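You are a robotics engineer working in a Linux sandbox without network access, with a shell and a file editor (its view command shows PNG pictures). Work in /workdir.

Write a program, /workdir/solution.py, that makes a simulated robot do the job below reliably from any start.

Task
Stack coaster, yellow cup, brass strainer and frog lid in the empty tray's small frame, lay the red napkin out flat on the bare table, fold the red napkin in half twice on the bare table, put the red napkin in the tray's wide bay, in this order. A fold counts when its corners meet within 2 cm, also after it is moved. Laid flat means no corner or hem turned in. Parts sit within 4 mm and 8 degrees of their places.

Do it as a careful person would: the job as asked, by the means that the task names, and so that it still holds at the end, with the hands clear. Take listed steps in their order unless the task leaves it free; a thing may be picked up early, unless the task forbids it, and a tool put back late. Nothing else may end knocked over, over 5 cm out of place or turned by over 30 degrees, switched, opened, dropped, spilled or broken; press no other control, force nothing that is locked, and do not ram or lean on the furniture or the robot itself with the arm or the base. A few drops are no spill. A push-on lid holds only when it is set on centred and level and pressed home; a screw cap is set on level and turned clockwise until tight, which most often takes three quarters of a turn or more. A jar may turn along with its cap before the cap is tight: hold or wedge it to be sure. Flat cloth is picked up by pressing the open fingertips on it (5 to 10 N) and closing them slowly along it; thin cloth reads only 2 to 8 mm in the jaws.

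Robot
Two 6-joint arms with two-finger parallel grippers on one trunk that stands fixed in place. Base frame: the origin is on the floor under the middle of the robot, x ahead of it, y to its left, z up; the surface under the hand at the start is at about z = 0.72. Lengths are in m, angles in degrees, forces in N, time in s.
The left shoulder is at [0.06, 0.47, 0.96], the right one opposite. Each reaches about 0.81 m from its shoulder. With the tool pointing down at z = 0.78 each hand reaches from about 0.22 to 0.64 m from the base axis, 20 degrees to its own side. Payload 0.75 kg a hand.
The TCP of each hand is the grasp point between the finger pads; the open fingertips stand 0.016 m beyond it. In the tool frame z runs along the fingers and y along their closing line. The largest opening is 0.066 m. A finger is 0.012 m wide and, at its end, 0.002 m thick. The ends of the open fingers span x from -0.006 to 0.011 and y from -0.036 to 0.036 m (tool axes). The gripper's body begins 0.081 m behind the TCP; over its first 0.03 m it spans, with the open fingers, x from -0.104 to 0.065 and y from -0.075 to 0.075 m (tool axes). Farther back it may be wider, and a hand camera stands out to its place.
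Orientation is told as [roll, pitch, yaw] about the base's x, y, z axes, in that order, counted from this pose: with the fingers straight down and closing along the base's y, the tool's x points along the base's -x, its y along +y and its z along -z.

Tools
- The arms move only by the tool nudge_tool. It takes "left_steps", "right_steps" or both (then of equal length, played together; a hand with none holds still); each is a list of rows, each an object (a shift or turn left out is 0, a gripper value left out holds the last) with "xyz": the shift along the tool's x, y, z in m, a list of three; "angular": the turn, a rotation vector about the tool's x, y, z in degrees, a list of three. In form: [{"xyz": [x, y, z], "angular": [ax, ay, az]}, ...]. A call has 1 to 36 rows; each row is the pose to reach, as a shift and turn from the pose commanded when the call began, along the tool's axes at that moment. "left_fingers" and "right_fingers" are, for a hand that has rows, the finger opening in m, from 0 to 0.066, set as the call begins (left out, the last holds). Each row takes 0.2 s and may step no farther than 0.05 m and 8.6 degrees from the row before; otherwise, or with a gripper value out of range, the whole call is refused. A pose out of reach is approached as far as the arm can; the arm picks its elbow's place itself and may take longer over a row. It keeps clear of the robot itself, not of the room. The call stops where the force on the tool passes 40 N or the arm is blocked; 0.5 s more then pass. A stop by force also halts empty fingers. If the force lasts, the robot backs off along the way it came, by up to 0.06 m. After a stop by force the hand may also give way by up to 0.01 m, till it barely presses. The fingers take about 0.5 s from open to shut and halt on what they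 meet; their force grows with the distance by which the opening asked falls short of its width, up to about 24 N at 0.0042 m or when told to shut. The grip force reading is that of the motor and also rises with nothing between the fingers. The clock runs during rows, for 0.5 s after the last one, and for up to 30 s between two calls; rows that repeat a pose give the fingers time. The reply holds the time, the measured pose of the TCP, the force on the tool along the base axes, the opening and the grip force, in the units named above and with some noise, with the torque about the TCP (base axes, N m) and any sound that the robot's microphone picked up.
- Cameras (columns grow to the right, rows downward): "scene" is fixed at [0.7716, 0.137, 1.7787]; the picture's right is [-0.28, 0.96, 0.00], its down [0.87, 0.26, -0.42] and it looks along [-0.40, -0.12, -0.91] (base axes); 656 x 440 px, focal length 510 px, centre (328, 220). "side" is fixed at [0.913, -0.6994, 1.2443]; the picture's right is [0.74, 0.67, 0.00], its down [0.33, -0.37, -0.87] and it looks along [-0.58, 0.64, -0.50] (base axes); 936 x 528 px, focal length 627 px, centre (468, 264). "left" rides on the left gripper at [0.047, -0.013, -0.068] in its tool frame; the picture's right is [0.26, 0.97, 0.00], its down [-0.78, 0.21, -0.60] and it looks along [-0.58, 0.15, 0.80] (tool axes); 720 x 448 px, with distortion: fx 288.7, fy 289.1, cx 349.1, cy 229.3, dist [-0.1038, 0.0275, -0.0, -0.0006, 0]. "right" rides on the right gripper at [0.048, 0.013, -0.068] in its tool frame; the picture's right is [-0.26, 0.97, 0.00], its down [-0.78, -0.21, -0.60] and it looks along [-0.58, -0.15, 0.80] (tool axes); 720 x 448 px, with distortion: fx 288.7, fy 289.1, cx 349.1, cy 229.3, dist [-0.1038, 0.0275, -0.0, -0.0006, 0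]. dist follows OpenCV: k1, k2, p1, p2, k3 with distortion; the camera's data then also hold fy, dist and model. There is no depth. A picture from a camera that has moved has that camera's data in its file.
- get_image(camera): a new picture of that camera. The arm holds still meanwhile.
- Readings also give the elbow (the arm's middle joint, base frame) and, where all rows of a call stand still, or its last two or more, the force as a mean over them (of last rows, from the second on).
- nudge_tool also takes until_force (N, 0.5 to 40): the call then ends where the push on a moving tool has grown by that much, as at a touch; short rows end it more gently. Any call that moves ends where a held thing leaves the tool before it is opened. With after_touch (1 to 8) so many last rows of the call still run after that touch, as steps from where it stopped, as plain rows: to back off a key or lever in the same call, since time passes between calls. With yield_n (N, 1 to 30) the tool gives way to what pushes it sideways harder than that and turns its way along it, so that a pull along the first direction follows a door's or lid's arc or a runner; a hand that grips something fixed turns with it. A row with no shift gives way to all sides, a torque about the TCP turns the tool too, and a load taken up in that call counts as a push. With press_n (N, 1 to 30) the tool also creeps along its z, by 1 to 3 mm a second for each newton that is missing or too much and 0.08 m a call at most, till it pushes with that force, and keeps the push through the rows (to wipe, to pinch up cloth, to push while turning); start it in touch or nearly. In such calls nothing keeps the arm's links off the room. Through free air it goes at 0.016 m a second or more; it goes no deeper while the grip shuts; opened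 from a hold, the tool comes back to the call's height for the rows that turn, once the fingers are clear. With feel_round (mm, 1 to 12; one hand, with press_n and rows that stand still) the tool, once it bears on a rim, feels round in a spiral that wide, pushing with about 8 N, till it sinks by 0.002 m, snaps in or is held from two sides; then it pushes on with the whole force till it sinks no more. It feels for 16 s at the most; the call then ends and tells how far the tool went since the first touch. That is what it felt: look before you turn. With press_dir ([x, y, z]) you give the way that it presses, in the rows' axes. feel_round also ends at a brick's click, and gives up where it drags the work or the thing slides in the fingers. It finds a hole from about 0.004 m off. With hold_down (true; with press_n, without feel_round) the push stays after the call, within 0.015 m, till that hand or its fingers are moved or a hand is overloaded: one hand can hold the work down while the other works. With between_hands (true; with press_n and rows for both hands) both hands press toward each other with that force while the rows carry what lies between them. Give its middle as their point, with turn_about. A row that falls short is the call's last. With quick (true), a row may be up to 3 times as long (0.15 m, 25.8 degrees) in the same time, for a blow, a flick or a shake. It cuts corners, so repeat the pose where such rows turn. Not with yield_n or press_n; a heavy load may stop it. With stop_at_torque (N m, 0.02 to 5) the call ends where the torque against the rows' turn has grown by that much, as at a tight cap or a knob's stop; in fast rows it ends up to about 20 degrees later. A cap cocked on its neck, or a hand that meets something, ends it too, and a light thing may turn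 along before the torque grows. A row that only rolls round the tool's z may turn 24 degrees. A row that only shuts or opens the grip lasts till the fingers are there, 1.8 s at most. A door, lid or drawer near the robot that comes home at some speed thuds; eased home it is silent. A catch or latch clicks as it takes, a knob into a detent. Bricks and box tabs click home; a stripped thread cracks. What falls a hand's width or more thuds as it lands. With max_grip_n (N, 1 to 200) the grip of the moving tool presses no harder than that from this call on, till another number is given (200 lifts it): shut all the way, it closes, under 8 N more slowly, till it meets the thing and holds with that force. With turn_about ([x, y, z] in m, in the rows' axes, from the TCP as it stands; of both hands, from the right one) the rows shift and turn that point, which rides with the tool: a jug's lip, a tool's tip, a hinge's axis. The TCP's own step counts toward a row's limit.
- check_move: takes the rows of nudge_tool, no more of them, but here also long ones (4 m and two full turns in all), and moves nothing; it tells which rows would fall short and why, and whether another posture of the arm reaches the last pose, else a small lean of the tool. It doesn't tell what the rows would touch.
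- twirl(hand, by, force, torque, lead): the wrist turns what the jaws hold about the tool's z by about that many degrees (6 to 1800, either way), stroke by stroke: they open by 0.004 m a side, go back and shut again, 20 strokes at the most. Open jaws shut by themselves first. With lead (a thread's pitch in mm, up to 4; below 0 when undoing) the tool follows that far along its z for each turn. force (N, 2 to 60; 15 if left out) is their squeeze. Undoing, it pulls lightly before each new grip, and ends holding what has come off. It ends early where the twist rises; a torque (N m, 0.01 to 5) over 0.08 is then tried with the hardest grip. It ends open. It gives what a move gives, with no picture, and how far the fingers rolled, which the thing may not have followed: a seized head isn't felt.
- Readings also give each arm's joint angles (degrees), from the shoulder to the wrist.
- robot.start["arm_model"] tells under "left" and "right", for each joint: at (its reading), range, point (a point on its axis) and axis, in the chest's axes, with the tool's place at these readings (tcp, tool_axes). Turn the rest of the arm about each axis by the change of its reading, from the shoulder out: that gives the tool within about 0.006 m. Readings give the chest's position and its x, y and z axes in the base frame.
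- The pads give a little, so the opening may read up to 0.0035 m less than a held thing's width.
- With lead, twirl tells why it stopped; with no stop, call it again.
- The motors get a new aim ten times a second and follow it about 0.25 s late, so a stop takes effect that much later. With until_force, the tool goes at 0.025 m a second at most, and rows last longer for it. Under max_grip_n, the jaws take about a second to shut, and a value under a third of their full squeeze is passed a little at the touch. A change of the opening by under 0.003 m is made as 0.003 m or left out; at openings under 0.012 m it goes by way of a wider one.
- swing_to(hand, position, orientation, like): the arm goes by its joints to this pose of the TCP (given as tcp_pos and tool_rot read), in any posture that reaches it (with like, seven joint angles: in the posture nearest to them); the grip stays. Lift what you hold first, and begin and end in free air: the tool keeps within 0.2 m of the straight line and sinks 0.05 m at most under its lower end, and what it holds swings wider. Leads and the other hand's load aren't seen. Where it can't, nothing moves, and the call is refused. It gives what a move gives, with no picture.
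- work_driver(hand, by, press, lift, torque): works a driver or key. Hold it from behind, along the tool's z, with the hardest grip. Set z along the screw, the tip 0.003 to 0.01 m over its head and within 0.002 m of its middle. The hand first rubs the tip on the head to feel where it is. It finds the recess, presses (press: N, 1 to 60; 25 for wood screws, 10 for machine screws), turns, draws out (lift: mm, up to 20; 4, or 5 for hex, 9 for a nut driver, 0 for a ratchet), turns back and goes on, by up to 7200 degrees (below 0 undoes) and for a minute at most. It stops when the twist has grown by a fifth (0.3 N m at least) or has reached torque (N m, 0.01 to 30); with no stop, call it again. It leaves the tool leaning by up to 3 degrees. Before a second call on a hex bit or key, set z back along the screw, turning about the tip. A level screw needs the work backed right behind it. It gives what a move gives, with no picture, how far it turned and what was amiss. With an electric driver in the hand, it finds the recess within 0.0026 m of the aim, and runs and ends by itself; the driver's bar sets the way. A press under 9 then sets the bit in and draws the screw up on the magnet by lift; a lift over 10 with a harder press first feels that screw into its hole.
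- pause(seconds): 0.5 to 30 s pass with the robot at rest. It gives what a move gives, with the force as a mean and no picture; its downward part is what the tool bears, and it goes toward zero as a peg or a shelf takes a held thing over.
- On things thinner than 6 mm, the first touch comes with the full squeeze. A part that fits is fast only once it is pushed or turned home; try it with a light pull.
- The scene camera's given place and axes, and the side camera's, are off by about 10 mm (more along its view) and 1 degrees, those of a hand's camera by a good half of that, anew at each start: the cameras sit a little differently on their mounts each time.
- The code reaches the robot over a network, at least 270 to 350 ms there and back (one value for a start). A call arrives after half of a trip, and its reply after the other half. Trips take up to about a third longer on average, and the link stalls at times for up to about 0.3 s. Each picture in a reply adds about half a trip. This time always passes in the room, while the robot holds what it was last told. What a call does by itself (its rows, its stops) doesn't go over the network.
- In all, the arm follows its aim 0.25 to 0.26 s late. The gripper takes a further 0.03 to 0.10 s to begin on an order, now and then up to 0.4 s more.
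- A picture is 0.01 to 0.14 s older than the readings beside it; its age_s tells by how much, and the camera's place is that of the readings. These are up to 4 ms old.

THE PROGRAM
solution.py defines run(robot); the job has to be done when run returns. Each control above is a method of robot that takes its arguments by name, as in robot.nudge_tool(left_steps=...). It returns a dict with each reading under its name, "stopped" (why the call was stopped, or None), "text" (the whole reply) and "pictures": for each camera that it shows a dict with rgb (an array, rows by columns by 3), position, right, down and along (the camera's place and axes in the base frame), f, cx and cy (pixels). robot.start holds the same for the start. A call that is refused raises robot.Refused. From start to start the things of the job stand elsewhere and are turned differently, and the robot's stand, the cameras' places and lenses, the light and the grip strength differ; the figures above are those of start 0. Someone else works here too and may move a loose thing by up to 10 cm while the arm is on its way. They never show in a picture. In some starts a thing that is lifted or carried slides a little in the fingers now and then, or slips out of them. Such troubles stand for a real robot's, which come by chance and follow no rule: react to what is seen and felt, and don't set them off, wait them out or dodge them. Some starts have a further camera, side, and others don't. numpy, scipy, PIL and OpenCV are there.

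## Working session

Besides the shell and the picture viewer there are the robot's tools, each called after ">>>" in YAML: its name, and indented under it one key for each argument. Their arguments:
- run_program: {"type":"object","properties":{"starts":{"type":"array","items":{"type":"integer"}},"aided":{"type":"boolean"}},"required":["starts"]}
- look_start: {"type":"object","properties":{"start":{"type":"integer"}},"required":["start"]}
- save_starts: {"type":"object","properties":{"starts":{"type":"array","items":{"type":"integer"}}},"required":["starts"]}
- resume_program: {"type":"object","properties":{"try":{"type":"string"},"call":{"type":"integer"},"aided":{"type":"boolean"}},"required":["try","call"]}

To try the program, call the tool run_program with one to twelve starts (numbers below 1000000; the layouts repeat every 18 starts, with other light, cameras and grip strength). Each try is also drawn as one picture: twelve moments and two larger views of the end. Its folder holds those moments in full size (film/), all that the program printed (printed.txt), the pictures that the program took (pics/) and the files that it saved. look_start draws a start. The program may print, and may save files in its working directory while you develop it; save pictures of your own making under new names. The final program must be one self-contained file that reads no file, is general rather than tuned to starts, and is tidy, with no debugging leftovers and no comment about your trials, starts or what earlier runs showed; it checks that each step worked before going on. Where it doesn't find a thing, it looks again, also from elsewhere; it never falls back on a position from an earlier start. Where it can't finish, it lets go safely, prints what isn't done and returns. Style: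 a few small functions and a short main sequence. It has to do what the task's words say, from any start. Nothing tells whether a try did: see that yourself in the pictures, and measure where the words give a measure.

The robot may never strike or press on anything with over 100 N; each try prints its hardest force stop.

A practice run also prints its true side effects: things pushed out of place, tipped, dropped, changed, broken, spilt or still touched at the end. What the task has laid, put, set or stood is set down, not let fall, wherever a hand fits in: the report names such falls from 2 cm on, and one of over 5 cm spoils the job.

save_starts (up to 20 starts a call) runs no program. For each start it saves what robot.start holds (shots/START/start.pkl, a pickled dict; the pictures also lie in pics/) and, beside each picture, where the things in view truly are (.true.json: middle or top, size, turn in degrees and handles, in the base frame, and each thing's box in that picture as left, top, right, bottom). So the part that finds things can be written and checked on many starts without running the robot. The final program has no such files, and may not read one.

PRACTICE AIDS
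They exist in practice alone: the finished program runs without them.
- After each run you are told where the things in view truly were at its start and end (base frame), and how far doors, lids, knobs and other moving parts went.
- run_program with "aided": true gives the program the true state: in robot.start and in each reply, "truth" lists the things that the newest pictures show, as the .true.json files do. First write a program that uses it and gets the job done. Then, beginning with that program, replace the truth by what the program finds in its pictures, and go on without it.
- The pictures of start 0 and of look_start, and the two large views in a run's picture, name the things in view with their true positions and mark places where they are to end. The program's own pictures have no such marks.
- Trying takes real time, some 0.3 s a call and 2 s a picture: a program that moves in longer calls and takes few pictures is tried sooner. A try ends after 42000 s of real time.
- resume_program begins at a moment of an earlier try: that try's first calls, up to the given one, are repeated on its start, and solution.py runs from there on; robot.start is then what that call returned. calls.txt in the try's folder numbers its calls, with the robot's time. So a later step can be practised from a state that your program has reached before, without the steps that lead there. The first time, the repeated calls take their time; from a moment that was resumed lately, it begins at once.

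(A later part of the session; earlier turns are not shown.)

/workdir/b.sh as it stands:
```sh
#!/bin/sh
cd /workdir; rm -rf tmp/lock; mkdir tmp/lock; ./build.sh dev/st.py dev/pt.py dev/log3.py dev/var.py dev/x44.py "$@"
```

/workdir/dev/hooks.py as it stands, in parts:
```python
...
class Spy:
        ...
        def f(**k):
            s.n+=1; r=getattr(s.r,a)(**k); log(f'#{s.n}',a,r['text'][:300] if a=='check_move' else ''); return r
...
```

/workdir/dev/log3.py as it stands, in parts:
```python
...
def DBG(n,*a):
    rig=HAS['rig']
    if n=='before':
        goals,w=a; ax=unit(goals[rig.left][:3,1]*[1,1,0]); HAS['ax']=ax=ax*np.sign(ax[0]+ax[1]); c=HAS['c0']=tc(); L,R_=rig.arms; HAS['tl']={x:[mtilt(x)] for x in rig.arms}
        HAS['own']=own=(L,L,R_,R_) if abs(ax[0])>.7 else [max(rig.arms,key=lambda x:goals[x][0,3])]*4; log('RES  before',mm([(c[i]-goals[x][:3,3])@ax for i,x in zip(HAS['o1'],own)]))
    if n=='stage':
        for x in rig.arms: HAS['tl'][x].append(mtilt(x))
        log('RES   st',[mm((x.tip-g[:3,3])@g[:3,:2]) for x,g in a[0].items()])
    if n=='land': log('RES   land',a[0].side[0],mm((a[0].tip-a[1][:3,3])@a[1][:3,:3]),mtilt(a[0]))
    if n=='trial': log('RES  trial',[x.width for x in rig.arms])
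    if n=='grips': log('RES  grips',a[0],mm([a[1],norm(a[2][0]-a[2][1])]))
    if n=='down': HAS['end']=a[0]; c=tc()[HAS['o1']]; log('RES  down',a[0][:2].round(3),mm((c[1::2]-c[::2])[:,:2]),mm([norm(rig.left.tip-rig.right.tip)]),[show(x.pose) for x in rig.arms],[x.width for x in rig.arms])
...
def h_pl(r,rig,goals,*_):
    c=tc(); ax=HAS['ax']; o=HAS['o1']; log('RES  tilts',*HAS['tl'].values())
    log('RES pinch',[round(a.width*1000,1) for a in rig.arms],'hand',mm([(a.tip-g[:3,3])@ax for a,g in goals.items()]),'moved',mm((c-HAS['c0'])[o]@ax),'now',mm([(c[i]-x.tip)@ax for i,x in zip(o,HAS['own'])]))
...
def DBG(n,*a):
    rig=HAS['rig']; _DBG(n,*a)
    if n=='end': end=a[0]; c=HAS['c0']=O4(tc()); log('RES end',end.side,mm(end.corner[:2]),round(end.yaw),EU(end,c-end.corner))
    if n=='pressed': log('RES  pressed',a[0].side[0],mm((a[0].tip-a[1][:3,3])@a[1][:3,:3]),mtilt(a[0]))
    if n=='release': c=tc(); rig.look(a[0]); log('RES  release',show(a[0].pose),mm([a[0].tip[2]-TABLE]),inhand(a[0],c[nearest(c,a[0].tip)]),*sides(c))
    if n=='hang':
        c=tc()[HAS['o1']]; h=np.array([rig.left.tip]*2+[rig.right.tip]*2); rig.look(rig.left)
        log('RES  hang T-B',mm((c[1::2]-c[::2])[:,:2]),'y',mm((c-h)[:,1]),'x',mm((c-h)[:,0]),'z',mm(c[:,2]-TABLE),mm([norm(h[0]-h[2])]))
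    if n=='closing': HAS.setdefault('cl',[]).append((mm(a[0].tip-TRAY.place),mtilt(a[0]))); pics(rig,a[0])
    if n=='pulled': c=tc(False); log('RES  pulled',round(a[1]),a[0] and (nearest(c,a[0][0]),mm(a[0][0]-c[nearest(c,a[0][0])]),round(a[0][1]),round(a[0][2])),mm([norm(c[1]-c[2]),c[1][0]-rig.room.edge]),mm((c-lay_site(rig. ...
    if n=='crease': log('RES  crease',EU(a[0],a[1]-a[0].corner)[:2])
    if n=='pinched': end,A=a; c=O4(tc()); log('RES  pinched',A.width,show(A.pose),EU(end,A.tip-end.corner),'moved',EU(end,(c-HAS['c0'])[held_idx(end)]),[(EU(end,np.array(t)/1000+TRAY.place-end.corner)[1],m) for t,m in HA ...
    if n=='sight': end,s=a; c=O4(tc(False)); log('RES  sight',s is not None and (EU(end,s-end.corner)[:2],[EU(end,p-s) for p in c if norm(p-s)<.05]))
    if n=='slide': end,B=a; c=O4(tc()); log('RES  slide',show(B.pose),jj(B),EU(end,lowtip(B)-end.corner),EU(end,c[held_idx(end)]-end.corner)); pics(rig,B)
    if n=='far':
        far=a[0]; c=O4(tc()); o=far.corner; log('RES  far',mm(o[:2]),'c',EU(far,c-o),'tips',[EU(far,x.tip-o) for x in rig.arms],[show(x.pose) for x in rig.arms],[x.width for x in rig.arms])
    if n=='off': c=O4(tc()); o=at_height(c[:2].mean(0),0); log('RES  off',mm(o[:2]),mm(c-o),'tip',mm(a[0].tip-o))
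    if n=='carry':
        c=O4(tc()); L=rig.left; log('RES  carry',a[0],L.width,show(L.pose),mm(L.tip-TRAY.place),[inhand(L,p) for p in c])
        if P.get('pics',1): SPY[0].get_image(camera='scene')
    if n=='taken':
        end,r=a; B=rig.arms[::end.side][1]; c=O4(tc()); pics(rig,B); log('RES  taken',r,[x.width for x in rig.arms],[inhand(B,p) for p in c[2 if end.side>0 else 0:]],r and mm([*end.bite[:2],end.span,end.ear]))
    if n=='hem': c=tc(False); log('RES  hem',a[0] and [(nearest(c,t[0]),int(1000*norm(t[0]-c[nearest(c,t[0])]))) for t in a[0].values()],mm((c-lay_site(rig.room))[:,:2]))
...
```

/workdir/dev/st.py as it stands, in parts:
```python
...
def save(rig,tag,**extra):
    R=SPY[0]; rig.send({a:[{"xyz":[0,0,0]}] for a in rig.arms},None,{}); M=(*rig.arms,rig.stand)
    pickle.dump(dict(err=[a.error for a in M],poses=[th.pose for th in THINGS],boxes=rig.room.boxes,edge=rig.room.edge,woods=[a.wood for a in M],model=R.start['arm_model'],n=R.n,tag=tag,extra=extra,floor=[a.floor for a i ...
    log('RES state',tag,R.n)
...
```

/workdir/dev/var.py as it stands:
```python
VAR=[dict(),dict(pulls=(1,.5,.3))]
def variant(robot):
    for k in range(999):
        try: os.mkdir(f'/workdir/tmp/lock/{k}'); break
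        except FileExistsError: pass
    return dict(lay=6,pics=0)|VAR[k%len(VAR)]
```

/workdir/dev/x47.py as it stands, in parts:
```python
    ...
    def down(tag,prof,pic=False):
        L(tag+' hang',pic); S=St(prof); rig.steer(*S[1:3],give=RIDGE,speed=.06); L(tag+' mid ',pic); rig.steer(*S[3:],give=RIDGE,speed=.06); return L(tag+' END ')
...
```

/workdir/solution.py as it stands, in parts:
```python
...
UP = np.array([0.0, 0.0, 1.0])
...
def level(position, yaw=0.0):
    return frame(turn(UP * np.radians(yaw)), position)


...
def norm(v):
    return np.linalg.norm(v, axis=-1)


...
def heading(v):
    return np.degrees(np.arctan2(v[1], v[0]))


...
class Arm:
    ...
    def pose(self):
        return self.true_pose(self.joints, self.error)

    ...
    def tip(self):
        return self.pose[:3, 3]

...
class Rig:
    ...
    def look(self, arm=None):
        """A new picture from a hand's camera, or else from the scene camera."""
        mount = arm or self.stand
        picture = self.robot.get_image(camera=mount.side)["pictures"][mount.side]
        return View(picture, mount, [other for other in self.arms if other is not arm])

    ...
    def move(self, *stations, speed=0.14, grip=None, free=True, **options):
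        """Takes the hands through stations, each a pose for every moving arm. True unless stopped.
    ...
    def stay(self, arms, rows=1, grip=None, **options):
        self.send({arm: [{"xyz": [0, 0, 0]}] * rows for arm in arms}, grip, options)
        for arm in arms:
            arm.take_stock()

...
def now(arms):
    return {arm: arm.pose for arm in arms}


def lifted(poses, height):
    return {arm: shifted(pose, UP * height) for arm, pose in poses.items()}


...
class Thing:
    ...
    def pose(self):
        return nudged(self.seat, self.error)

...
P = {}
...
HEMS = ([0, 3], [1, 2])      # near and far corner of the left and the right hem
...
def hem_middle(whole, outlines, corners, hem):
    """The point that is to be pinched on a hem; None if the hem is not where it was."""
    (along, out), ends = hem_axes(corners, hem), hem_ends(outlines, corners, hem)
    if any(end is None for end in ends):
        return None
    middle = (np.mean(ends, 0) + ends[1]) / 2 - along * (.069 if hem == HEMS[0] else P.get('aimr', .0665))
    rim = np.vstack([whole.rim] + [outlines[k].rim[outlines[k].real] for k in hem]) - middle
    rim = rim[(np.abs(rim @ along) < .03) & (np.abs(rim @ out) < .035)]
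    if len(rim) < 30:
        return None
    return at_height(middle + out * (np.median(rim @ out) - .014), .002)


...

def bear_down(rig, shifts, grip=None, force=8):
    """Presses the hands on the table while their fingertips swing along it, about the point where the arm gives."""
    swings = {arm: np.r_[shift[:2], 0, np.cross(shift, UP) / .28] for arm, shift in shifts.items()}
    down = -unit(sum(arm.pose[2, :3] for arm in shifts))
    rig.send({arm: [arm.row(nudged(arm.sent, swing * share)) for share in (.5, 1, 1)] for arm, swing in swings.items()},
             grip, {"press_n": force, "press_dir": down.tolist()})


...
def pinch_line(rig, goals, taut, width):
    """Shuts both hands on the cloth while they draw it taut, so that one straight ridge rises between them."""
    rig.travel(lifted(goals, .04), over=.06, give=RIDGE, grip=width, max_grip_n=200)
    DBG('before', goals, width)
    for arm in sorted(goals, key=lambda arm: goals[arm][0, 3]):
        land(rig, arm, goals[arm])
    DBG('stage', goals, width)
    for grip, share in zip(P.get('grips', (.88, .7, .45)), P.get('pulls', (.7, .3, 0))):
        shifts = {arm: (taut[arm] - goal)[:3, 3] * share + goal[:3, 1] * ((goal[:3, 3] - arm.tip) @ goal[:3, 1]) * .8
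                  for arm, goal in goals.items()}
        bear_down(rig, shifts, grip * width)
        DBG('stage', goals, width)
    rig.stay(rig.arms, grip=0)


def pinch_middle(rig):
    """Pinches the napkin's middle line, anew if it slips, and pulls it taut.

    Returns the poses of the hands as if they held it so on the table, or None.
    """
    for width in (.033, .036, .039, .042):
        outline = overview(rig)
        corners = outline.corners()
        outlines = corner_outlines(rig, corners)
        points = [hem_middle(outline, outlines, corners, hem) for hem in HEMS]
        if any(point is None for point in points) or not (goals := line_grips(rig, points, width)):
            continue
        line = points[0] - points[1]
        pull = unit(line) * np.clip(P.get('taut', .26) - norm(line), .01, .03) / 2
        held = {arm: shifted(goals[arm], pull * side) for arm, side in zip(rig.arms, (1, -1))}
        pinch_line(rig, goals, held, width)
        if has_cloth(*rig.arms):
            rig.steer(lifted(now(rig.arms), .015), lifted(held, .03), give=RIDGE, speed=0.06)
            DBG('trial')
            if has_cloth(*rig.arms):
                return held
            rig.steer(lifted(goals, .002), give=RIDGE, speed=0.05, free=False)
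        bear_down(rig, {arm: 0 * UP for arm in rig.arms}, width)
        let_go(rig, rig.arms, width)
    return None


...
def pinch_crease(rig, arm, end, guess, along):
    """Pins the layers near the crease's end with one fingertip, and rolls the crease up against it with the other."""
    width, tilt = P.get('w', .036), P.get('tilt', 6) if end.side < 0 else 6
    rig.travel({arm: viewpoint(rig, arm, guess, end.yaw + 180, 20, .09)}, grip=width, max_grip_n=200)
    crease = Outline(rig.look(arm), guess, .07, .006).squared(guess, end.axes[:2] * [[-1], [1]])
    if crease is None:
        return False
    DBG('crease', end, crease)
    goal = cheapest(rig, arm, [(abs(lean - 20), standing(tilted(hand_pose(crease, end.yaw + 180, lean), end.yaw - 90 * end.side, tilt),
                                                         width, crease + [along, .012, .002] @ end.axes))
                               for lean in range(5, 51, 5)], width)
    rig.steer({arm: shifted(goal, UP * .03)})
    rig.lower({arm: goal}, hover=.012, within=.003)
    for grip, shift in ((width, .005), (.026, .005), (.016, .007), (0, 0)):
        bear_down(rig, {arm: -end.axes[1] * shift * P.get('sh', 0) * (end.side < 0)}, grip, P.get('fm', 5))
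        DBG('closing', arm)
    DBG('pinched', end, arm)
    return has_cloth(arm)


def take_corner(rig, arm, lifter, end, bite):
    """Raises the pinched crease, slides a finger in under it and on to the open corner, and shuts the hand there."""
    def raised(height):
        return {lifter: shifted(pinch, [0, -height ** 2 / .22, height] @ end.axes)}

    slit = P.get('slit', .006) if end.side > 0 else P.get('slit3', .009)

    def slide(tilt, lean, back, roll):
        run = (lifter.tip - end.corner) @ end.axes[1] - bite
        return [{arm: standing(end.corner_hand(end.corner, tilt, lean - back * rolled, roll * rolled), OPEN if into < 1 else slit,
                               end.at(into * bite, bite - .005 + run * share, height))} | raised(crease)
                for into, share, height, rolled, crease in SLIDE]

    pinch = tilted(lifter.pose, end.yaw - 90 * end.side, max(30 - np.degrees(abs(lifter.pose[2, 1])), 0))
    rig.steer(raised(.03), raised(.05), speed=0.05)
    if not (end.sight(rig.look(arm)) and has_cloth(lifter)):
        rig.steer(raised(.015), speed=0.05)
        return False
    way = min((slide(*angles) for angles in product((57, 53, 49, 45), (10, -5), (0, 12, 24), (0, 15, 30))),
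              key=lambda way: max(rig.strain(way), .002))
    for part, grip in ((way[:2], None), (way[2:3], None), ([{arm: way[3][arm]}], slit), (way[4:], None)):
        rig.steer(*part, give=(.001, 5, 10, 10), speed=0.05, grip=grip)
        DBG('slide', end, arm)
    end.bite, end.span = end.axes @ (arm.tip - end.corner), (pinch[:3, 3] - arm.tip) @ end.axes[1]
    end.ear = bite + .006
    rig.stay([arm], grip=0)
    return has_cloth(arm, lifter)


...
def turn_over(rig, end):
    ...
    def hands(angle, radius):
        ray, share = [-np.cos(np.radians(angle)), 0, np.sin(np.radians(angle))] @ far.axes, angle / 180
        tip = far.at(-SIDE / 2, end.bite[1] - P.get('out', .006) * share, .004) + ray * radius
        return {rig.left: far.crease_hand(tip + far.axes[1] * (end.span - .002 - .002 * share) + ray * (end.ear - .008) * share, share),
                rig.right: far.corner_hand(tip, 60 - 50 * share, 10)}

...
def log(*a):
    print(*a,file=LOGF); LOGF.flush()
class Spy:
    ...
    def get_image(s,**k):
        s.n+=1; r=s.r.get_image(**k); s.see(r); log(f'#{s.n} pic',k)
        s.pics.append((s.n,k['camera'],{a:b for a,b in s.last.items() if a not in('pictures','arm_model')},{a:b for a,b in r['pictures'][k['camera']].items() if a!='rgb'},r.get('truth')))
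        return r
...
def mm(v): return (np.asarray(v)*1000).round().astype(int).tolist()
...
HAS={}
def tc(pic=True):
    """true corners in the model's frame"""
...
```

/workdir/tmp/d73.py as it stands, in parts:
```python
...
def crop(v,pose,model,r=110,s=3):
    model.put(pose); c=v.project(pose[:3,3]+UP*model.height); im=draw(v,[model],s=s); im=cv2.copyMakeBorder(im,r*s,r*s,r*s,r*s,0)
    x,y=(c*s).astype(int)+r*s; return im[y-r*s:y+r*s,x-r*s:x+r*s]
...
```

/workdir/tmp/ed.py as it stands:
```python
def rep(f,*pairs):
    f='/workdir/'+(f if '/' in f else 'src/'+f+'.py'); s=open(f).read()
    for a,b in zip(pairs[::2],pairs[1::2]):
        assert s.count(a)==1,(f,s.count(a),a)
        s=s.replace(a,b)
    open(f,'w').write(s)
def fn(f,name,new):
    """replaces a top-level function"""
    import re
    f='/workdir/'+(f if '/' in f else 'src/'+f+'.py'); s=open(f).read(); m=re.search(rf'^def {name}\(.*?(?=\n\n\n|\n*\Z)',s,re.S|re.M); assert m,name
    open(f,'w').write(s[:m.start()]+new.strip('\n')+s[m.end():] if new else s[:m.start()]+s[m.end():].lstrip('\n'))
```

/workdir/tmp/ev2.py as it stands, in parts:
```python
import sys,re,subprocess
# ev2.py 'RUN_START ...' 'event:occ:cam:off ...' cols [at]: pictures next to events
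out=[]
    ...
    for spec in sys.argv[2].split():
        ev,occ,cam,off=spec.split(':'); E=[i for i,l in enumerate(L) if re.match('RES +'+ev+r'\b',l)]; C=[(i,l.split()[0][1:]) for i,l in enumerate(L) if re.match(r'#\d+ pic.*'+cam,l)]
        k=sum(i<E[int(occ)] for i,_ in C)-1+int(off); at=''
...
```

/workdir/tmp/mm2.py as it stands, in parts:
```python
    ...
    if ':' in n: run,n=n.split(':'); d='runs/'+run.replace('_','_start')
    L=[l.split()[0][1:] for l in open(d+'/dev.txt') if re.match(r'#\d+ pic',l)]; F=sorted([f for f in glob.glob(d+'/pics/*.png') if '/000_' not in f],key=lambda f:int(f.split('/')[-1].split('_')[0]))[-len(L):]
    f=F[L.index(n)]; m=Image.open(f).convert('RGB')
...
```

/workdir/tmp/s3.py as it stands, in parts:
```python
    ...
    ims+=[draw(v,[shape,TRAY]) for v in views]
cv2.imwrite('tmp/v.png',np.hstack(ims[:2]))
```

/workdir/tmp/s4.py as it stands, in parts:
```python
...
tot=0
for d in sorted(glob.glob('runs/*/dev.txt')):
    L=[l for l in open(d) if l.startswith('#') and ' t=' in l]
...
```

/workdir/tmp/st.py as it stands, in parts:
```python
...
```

```bash
cd /workdir; grep -n 'pic\|^RES' runs/221_start242/dev.txt | awk '/RES  before/,/RES F1/' | cut -c1-60; cat > tmp/crop.py <<'EOF'
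import sys,re,glob
from PIL import Image,ImageDraw
import numpy as np
# crop.py 'RUN_START ...' 'event:occ:cam:off ...' cols x0,y0,x1,y1
cols=int(sys.argv[3]); box=eval(sys.argv[4]); w=1500//cols; h=w*(box[3]-box[1])//(box[2]-box[0]); I=[]
for r in sys.argv[1].split():
    d='runs/'+r.replace('_','_start'); L=open(d+'/dev.txt').read().split('\n')
    A=[l.split()[0][1:] for l in L if re.match(r'#\d+ pic',l)]; F=sorted([f for f in glob.glob(d+'/pics/*.png') if '/000_' not in f],key=lambda f:int(f.split('/')[-1].split('_')[0]))[-len(A):]
    for spec in sys.argv[2].split():
        ev,occ,cam,off=spec.split(':'); E=[i for i,l in enumerate(L) if re.match('RES +'+ev+r'\b',l)]; C=[(i,l.split()[0][1:]) for i,l in enumerate(L) if re.match(r'#\d+ pic.*'+cam,l)]
        try: k=sum(i<E[int(occ)] for i,_ in C)-1+int(off); m=Image.open(F[A.index(C[k][1])]).convert('RGB').crop(box).resize((w,h),Image.LANCZOS)
        except IndexError: m=Image.new('RGB',(w,h))
        m=Image.fromarray(((np.asarray(m)/255.)**.75*255).astype('uint8')); ImageDraw.Draw(m).text((3,3),r+' '+spec,fill=(0,255,0)); I.append(m)
W=Image.new('RGB',(w*cols,h*-(-len(I)//cols)))
for i,m in enumerate(I): W.paste(m,(i%cols*w,i//cols*h))
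W.save('tmp/v.png')
EOF
python3 tmp/crop.py '217_189 219_232 216_177 218_215 218_198 221_242 217_191 221_238 219_225 217_190 221_237 221_239' 'hang:0:left:0' 4 '(230,40,530,280)'
```

```text
485:RES  before [-132, 133, -138, 133]
491:RES   land l [1, 0, 2] 0.0
497:RES   land r [2, 1, 3] 0.0
498:RES   st [[1, 0], [2, 1]]
500:RES   st [[4, -1], [3, 2]]
502:RES   st [[6, -2], [6, 3]]
504:RES   st [[6, -2], [6, 2]]
506:#241 pic {'camera': 'side'}
507:RES  tilts [0.3, -0.1, 0.2, 0.3, 0.5] [0.0, 0.0, -0.5, -
508:RES pinch [5.4, 4.6] hand [-2, -2] moved [6, -24, 13, -1
513:RES  trial [0.0018, 0.0018]
561:#245 pic {'camera': 'side'}
562:#246 pic {'camera': 'left'}
563:RES  hang T-B [[11, 27], [32, 9]] y [12, 39, -6, 3] x [1
568:#248 pic {'camera': 'side'}
569:RES  down [0.33  0.028] [[-18, 20], [11, 22]] [241] ['hd
583:#253 pic {'camera': 'scene'}
584:RES  overview 0.0349 [140, 284] -5 0.87 [103, 263, 122, 
585:#254 pic {'camera': 'side'}
586:RES F1 True T-B left [-17, 10, 4] right [15, 22, 3]
```

View /workdir/tmp/v.png

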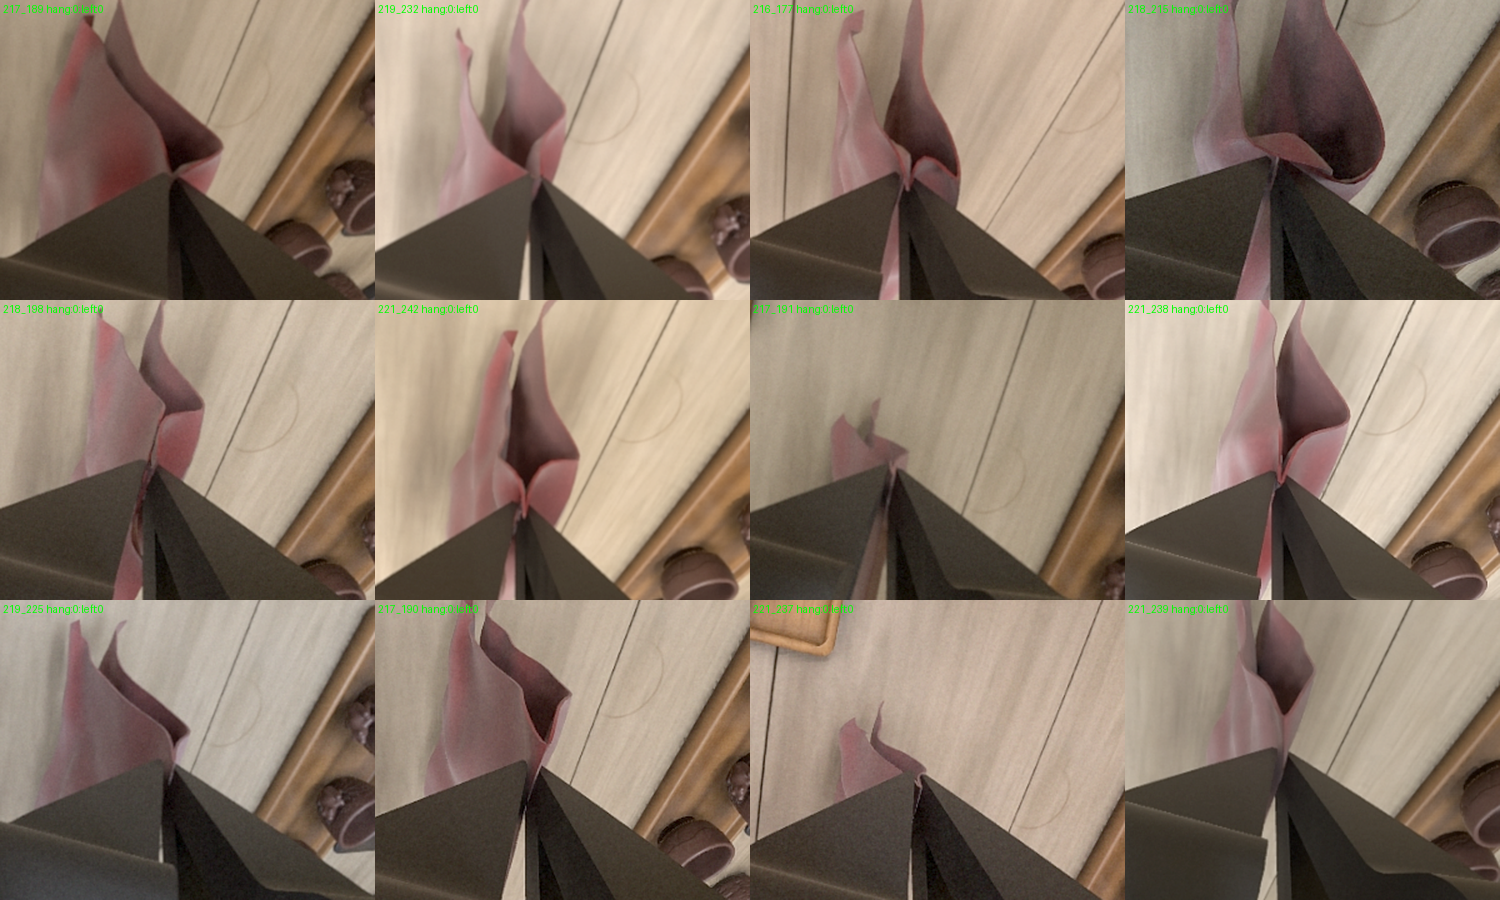

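```bash
cd /workdir; python3 tmp/ev2.py '217_189 219_232 216_177 218_215 218_198 221_242 219_225 217_190 221_239' 'pinch:0:side:0' 3 'l,.10'
```

```text
(no output)
```

View /workdir/tmp/v.png

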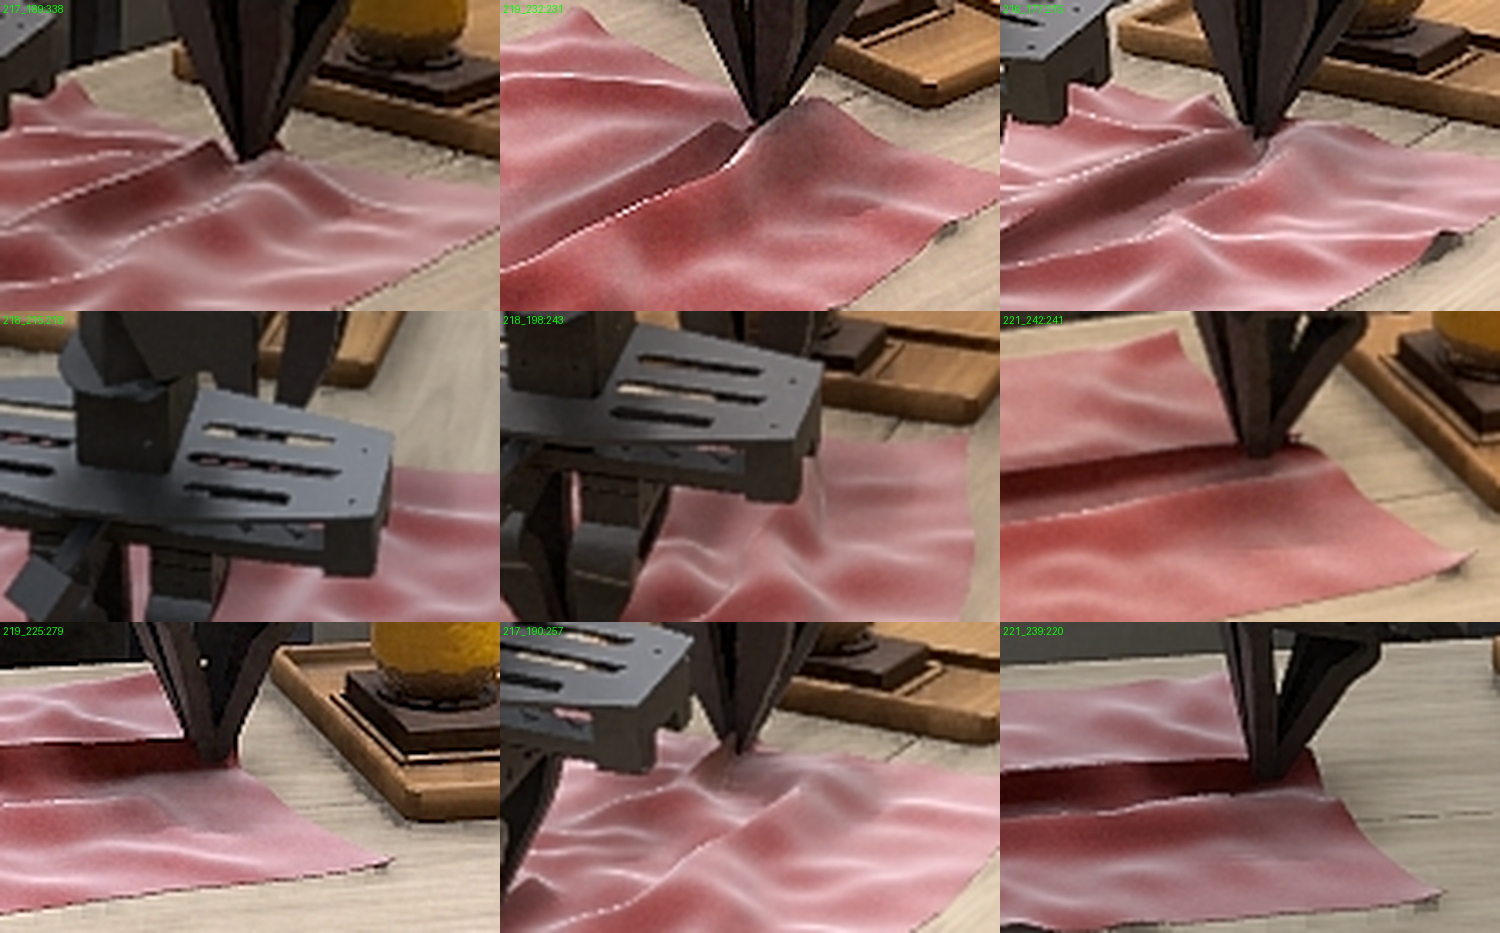

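```bash
cd /workdir; grep -A16 '^def pinch_line' bak/src_219/h_fold.py; awk '/^RES  before/,/^RES  trial/' runs/221_start239/dev.txt | grep '^#' | sed "s/'press_dir': \[[^]]*\]//" | cut -c1-250; grep -n "side" dev/pt.py dev/st.py | head; cat dev/st.py | head -60
```

```text
def pinch_line(rig, goals, width):
    """Shuts both hands on the cloth at once, so that one ridge rises between them."""
    rig.travel(lifted(goals, .04), over=.06, give=RIDGE, grip=width, max_grip_n=200)
    DBG('before', goals, width)
    for arm in sorted(goals, key=lambda arm: goals[arm][0, 3]):
        land(rig, arm, goals[arm])
    DBG('stage', goals, width)
    for grip in (.75 * width, .5 * width):
        bear_down(rig, {arm: (goals[arm][:3, 3] - arm.tip) * .8 for arm in goals}, grip)
        DBG('stage', goals, width)
    rig.stay(rig.arms, grip=0)


def pinch_middle(rig):
    """Pinches the napkin's middle line, anew if it slips, and pulls it taut.

    Returns the poses of the hands as if they held it so on the table, or None.
#210 t=414.4 rt=710 1 {} l:[0.4153, 0.1483, 0.7734][-2.4, -16.0, -81.9] F[-6.5, 3.6, 3.6] w0.033  
#211 t=416.1 rt=712 4 {} l:[0.4138, 0.1506, 0.7418][-2.2, -15.8, -82.1] F[-0.9, 0.6, 3.3] w0.033  
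#212 t=417.7 rt=718 3 {'press_n': 8, } l:[0.4143, 0.1506, 0.7412][-2.1, -16.0, -82.4] F[-0.8, -0.8, 11.6] w0.033  
#213 t=418.9 rt=721 1 {} r:[0.4191, -0.076, 0.7703][-2.7, -14.3, 95.1] F[-6.8, -8.0, 3.4] w0.0325  
#214 t=420.6 rt=726 4 {} r:[0.4173, -0.0733, 0.7412][-2.1, -14.5, 94.8] F[-7.0, -7.1, 3.7] w0.0325  
#215 t=422.1 rt=731 3 {'press_n': 8, } r:[0.4161, -0.0738, 0.7377][-1.8, -14.3, 94.7] F[-5.9, -7.5, 9.6] w0.0322  
#216 t=423.6 rt=736 3 {'press_n': 8, , 'left_fingers': 0.02904, 'right_fingers': 0.02904} l:[0.4141, 0.152, 0.7408][-1.8, -15.4, -82.8] F[3.0, -4.2, 9.3] w0.0281 r:[0.417, -0.0735, 0.7377][-2.4, -13.8, 95.0] F[-4.7, -3.6, 8.9] w0.0283  
#217 t=425.6 rt=742 3 {'press_n': 8, , 'left_fingers': 0.0231, 'right_fingers': 0.0231} l:[0.4131, 0.1545, 0.7406][-1.9, -14.5, -82.7] F[1.2, -2.8, 10.8] w0.0234 r:[0.4174, -0.0738, 0.7377][-2.8, -13.3, 95.4] F[-3.1, -1.3, 10.2] w0.0216  
#218 t=427.4 rt=748 3 {'press_n': 8, , 'left_fingers': 0.01485, 'right_fingers': 0.01485} l:[0.4131, 0.1554, 0.7406][-1.9, -14.5, -82.6] F[0.5, -2.5, 10.3] w0.014 r:[0.419, -0.075, 0.7376][-3.0, -13.1, 95.1] F[0.8, 1.7, 10.7] w0.0148  
#219 t=433.3 rt=776 1 {'left_fingers': 0.0, 'right_fingers': 0.0} l:[0.4122, 0.1552, 0.7406][-1.9, -14.2, -82.6] F[0.1, -1.4, 11.4] w0.0021 r:[0.4195, -0.0755, 0.7376][-2.7, -13.2, 95.0] F[-3.7, -2.3, 9.5] w0.0018  ['left_mean force: [-0.07, -1.72, 1
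#220 pic {'camera': 'side'}
#221 t=435.7 rt=789 4 {} l:[0.4069, 0.1551, 0.7661][-2.9, -15.6, -83.3] F[6.2, -8.6, -6.1] w0.0021 r:[0.4088, -0.0847, 0.7588][-1.2, -13.3, 95.2] F[7.5, 11.3, -6.1] w0.0018  
dev/pt.py:13:        rig.move(F(d,z),speed=Q.get('speed',.03),free=False); R.get_image(camera=a.side); L.append((rel(),mm((tc(False)-c0)[idx])))
dev/pt.py:14:    rig.stay([a],grip=0,max_grip_n=200); c=tc(); log('RES scoop',a.side[0],*L); log('RES   w',a.width,'tip',loc(a.tip-edge,h),'moved',mm((c-c0)[idx]),'in',[inhand(a,p) for p in c[idx]],jj(a))
dev/st.py:28:        if HAS.get('side',True):
dev/st.py:29:            try: R.get_image(camera='side')
dev/st.py:30:            except Exception: HAS['side']=False; R.n-=0
dev/st.py:31:        if not HAS.get('side',True): R.get_image(camera='scene')
# ---- states and cloth logging
def skey(r): return f"/workdir/states/{r['t']:.1f}_{r['left_joint angles'][0]:.0f}_{r['right_joint angles'][1]:.0f}.pkl"
def save(rig,tag,**extra):
    R=SPY[0]; rig.send({a:[{"xyz":[0,0,0]}] for a in rig.arms},None,{}); M=(*rig.arms,rig.stand)
    pickle.dump(dict(err=[a.error for a in M],poses=[th.pose for th in THINGS],boxes=rig.room.boxes,edge=rig.room.edge,woods=[a.wood for a in M],model=R.start['arm_model'],n=R.n,tag=tag,extra=extra,floor=[a.floor for a in rig.arms],play=[a.play for a in rig.arms],sent=[a.sent for a in rig.arms]),open(skey(R.last),'wb'))
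    log('RES state',tag,R.n)
def begin(robot,force=None):
    R=Spy(robot); SPY.append(R)
    if R.start['t']<1: return R,Rig(R),None,{}
    import glob
    key=lambda f:np.array([float(x) for x in f.split('/')[-1][:-4].split('_')])
    fs=sorted(glob.glob('/workdir/states/*.pkl'),key=lambda f:np.abs(key(f)-key(skey(R.start))).sum())
    if force: fs=glob.glob(f'/workdir/states/{force}*.pkl')
    log('state file',fs[0],skey(R.start))
    S=pickle.load(open(fs[0],'rb')); R.start=dict(R.start); R.start['arm_model']=S['model']; rig=Rig(R); R.n=S['n']
    for a,e,w in zip((*rig.arms,rig.stand),S['err'],S['woods']): a.error,a.wood=e,w
    for th,p in zip(THINGS,S['poses']): th.put(p)
    for a,p,s in zip(rig.arms,S.get('play',[]),S.get('sent',[])):
        if not force: a.play,a.sent=p,s
    for a,f in zip(rig.arms,S.get('floor',[])): a.floor=f
    rig.room.boxes,rig.room.edge=S['boxes'],S['edge']
    return R,rig,S['tag'],S['extra']
HAS={}
def tc(pic=True):
    """true corners in the model's frame"""
    R=SPY[0]
    if pic:
        if HAS.get('side',True):
            try: R.get_image(camera='side')
            except Exception: HAS['side']=False; R.n-=0
        if not HAS.get('side',True): R.get_image(camera='scene')
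    if 'red napkin' not in R.T: return np.zeros((4,3))
    g=(TRAY.place-tfoot(TRAY))*[1,1,0]
    return np.array(R.T['red napkin']['own_corners'])+np.nan_to_num(g)
def tn(): t=SPY[0].T.get('red napkin',{}); return t.get('lies_open'),t.get('top_z')
def sloc(st,v): v=np.asarray(v); return mm([v@st.along,v@st.across,v[2]])
def nearest(c,p): return int(np.argmin(norm((c-p)[:,:2])))
def wide(c): return int(max(norm(a-b) for a in c for b in c)*1000)
TOPS=[]
def top(view,mid,h=.003,r=.16):
    x,y=np.meshgrid(np.arange(r,-r,-r/150),np.arange(r,-r,-r/150),indexing='ij'); pts=np.dstack([x+mid[0],y+mid[1],0*x+TABLE+h])
    im=sample(view.rgb,view.project(pts)).copy(); TOPS.append(im); cv2.imwrite(f'top{len(TOPS):02d}.png',im[...,::-1])
```

```bash
cd /workdir; python3 - <<'EOF'
import re
for r in ('221_start239','221_start242','219_start232'):
    t0=0;w0=''
    for l in open(f'runs/{r}/dev.txt'):
        if l.startswith('#') and ' t=' in l:
            t=float(re.search(r't=([\d.]+)',l)[1]); w=re.findall(r' w(0\.\d+)',l)
            if re.search(r"fingers': 0.0[,}]",l) and '22' not in l.split('{')[1].split('}')[0][:20]: print(r,l.split()[0],round(t-t0,1),l.split()[3],'press' in l,w0,w)
            t0=t;w0=w
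EOF
grep -n -A3 '^219\b\|^ *21[0-9]' runs/221_start239/calls.txt | cut -c1-250 | head -12
```

```text
221_start239 #147 4.6 1 True ['0.0601'] ['0.0044']
221_start239 #158 3.7 1 True ['0.0598'] ['0.0044']
221_start239 #173 1.8 2 True ['0.0575'] ['0.0016']
221_start239 #184 2.1 2 True ['0.0556'] ['0.0018']
221_start239 #219 5.9 1 False ['0.014', '0.0148'] ['0.0021', '0.0018']
221_start239 #247 6.4 3 True ['0.0159'] ['0.0078']
221_start239 #259 1.9 1 False ['0.0021', '0.0055'] ['0.0018']
221_start239 #297 6.3 3 True ['0.0164'] ['0.0047']
221_start239 #309 2.3 1 False ['0.0086', '0.0018'] ['0.0026']
221_start242 #179 5.7 1 True ['0.0602'] ['0.0035']
221_start242 #194 1.8 2 True ['0.0571'] ['0.0018']
221_start242 #205 1.2 2 True ['0.057'] ['0.0018']
221_start242 #240 5.9 1 False ['0.0138', '0.0139'] ['0.0054', '0.0046']
221_start242 #268 1.7 3 True ['0.0166'] ['0.0018']
221_start242 #280 1.9 1 False ['0.0018', '0.005'] ['0.0021']
221_start242 #325 6.2 3 True ['0.0162'] ['0.0086']
221_start242 #337 1.7 1 False ['0.0083', '0.0018'] ['0.003']
219_start232 #28 3.5 10 False ['0.066'] ['0.0']
219_start232 #167 6.0 1 True ['0.0605'] ['0.0037']
219_start232 #181 2.1 2 True ['0.0561'] ['0.0015']
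219_start232 #192 1.8 2 True ['0.0577'] ['0.0019']
219_start232 #230 1.4 1 False ['0.0164', '0.0167'] ['0.0015', '0.0019']
219_start232 #260 6.3 3 True ['0.0161'] ['0.0022']
219_start232 #271 2.6 4 False ['0.0022', '0.0654'] ['0.0015']
219_start232 #325 1.6 3 True ['0.0155'] ['0.0037']
219_start232 #336 2.7 4 False ['0.0657', '0.0019'] ['0.0025']
210:210 414.4 s nudge_tool
211:211 416.1 s nudge_tool
212:212 417.7 s nudge_tool
213:213 418.9 s nudge_tool
214:214 420.6 s nudge_tool
215:215 422.1 s nudge_tool
216:216 423.6 s nudge_tool
217:217 425.6 s nudge_tool
218:218 427.4 s nudge_tool
219:219 433.3 s nudge_tool
220-220 433.7 s get_image
221-221 435.7 s nudge_tool
```

```bash
cd /workdir/tmp; cat > e2.py <<'EOF'
from ed import *
rep('h_fold','''    middle = (np.mean(ends, 0) + ends[1]) / 2 - along * (.069 if hem == HEMS[0] else P.get('aimr', .0665))
''','''    quarter = max(norm(ends[1] - ends[0]), .26) / 4
    middle = ends[1] - along * (quarter + .069) if hem == HEMS[0] else ends[0] + along * (quarter + .0675)
''','''def bear_down(rig, shifts, grip=None, force=8):''','''def bear_down(rig, shifts, grip=None, force=None):''',
'''{"press_n": force, "press_dir": down.tolist()})
''','''{"press_n": force or P.get('f1', 4), "press_dir": down.tolist()})


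def ease_off(rig, arms):
    """Raises pressed hands until their fingertips just leave the table."""
    pressed = now(arms)
    for _ in range(8):
        if low := {arm: pose for arm, pose in pressed.items() if arm.tip[2] < pose[2, 3] + .0007}:
            rig.move(lifted(low, .0025))
    DBG('eased', pressed)
''','''zip(P.get('grips', (.88, .7, .45)), P.get('pulls', (.7, .3, 0))):''','''zip(P.get('grips', (.75, .5)), P.get('pulls', (0, 0))):''',
'''        DBG('stage', goals, width)
    rig.stay(rig.arms, grip=0)''','''        DBG('stage', goals, width)
    if P.get('rise', 1):
        ease_off(rig, rig.arms)
    rig.stay(rig.arms, grip=0)''','''for width in (.033, .036, .039, .042):''','''for width in P.get('w1', .033) + np.array([0, .003, .006]):''')
rep('h_turn','''    for grip, shift in ((width, .005), (.026, .005), (.016, .007), (0, 0)):
        bear_down(rig, {arm: -end.axes[1] * shift * P.get('sh', 0) * (end.side < 0)}, grip, P.get('fm', 5))
        DBG('closing', arm)
''','''    for grip in (width, .026, .016, P.get('rise2', 0)):
        bear_down(rig, {arm: 0 * UP}, grip, P.get('fm', 5))
        DBG('closing', arm)
    if grip:
        ease_off(rig, [arm])
        rig.stay([arm], grip=0)
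''',"P.get('out', .006)","P.get('out', 0)","P.get('slit3', .009)","P.get('slit3', .016)")
EOF
python3 e2.py; cd ..; python3 - <<'EOF'
s=open('dev/log3.py').read()
s=s.replace("""    if n=='trial':""","""    if n=='eased': log('RES  eased',[mm((x.tip-p[:3,3])@level([0,0,0],heading(p[:3,1])-90)[:3,:3]) for x,p in a[0].items()],[x.width for x in a[0]]); [SPY[0].get_image(camera=x.side) for x in a[0]]
    if n=='trial':""")
s=s.replace("""    c=tc(); ax=HAS['ax']; o=HAS['o1']; log('RES  tilts'""","""    [SPY[0].get_image(camera=x.side) for x in rig.arms]; c=tc(); ax=HAS['ax']; o=HAS['o1']; log('RES  tilts'""")
s=s.replace("rig.look(rig.left)\n        log('RES  hang","rig.look(rig.left); rig.look(rig.right)\n        log('RES  hang")
open('dev/log3.py','w').write(s)
L=open('dev/var.py').read().split('\n')
L[0]="VAR=[dict(f1=8,rise2=.009),dict(f1=3,rise=0,fm=3),dict(w1=.04,rise2=.009,fm=3),dict(w1=.036,grips=(.88,.7,.45),pulls=(.7,.3,0),fm=3)]"
open('dev/var.py','w').write('\n'.join(L))
EOF
./b.sh; python3 -c "import ast;ast.parse(open('solution.py').read())"; cat tmp/dry3.py | head -30
```

```text
2230 solution.py
import sys,os; sys.path.insert(0,'tmp')
import lib
from dry import *
class FO:
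    def __init__(s,*a): pass
    def squared(s,p,w): return at_height(p,0)
def show(P):
    z=P[:3,2]; return f'hd{heading(P[:3,1])-90:.0f} t{np.degrees(np.arccos(min(1,-z[2]))):.0f}>{heading(z):.0f}'
CUR={}; OUT=[]
def dbg(n,*a):
    if n in('pinched','slide','far','carry'): OUT.append((a[0] if n=='carry' else n)[:3]+' '+CUR['r'].stat()+(str([show(x.pose) for x in CUR['r'].arms]) if os.environ.get('S') else ' '+show(a[1].pose) if n=='pinched' or n=='slide' and not OUT[-1].startswith('sli') else ''))
class FV:
    clear=np.ones((9,9)); project=lambda s,p:[1,1]
Dry.look=lambda s,a=None:FV()
lib.ear_length=lambda v:.03; lib.Outline=FO; lib.DBG=dbg
def rect(x0,x1,y0,y1): return np.array([[x0,y1,TABLE],[x0,y0,TABLE],[x1,y0,TABLE],[x1,y1,TABLE]])
lib.P.update(eval(os.environ.get('P','{}')))
for n in map(int,sys.argv[1:] or range(18)):
    r=CUR['r']=Dry(n); OUT.clear()
    for p in PARTS: p.put(seat(p)); mark(r.room,p)
    try:
        park(r); r.reset(); e=min(draw_ends(r),key=lambda t:t[0])[1]; c=rect(e[0],e[0]+.138,e[1]-.138,e[1]+.138); OUT.append(str(e[:2]))
        class O: corners=lambda:c
        lib.overview=lambda *a:O
        end=take_end(r,1,.025,.028,0); turn_over(r,end); OUT.append('off '+r.stat()); y=r.right.tip[1]-.008; park(r); OUT.append('\n    y%.3f'%y); r.reset()
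        y=min(y,TRAY.place[1]-.285)
        class O:
            corners=lambda:rect(e[0],e[0]+.138,y-.138,y); fills=lambda *a:True
        lib.overview=lambda *a:O; stow(r); OUT.append('off '+r.stat())
    except Trouble as e: OUT.append(str(e)+r.stat())
```

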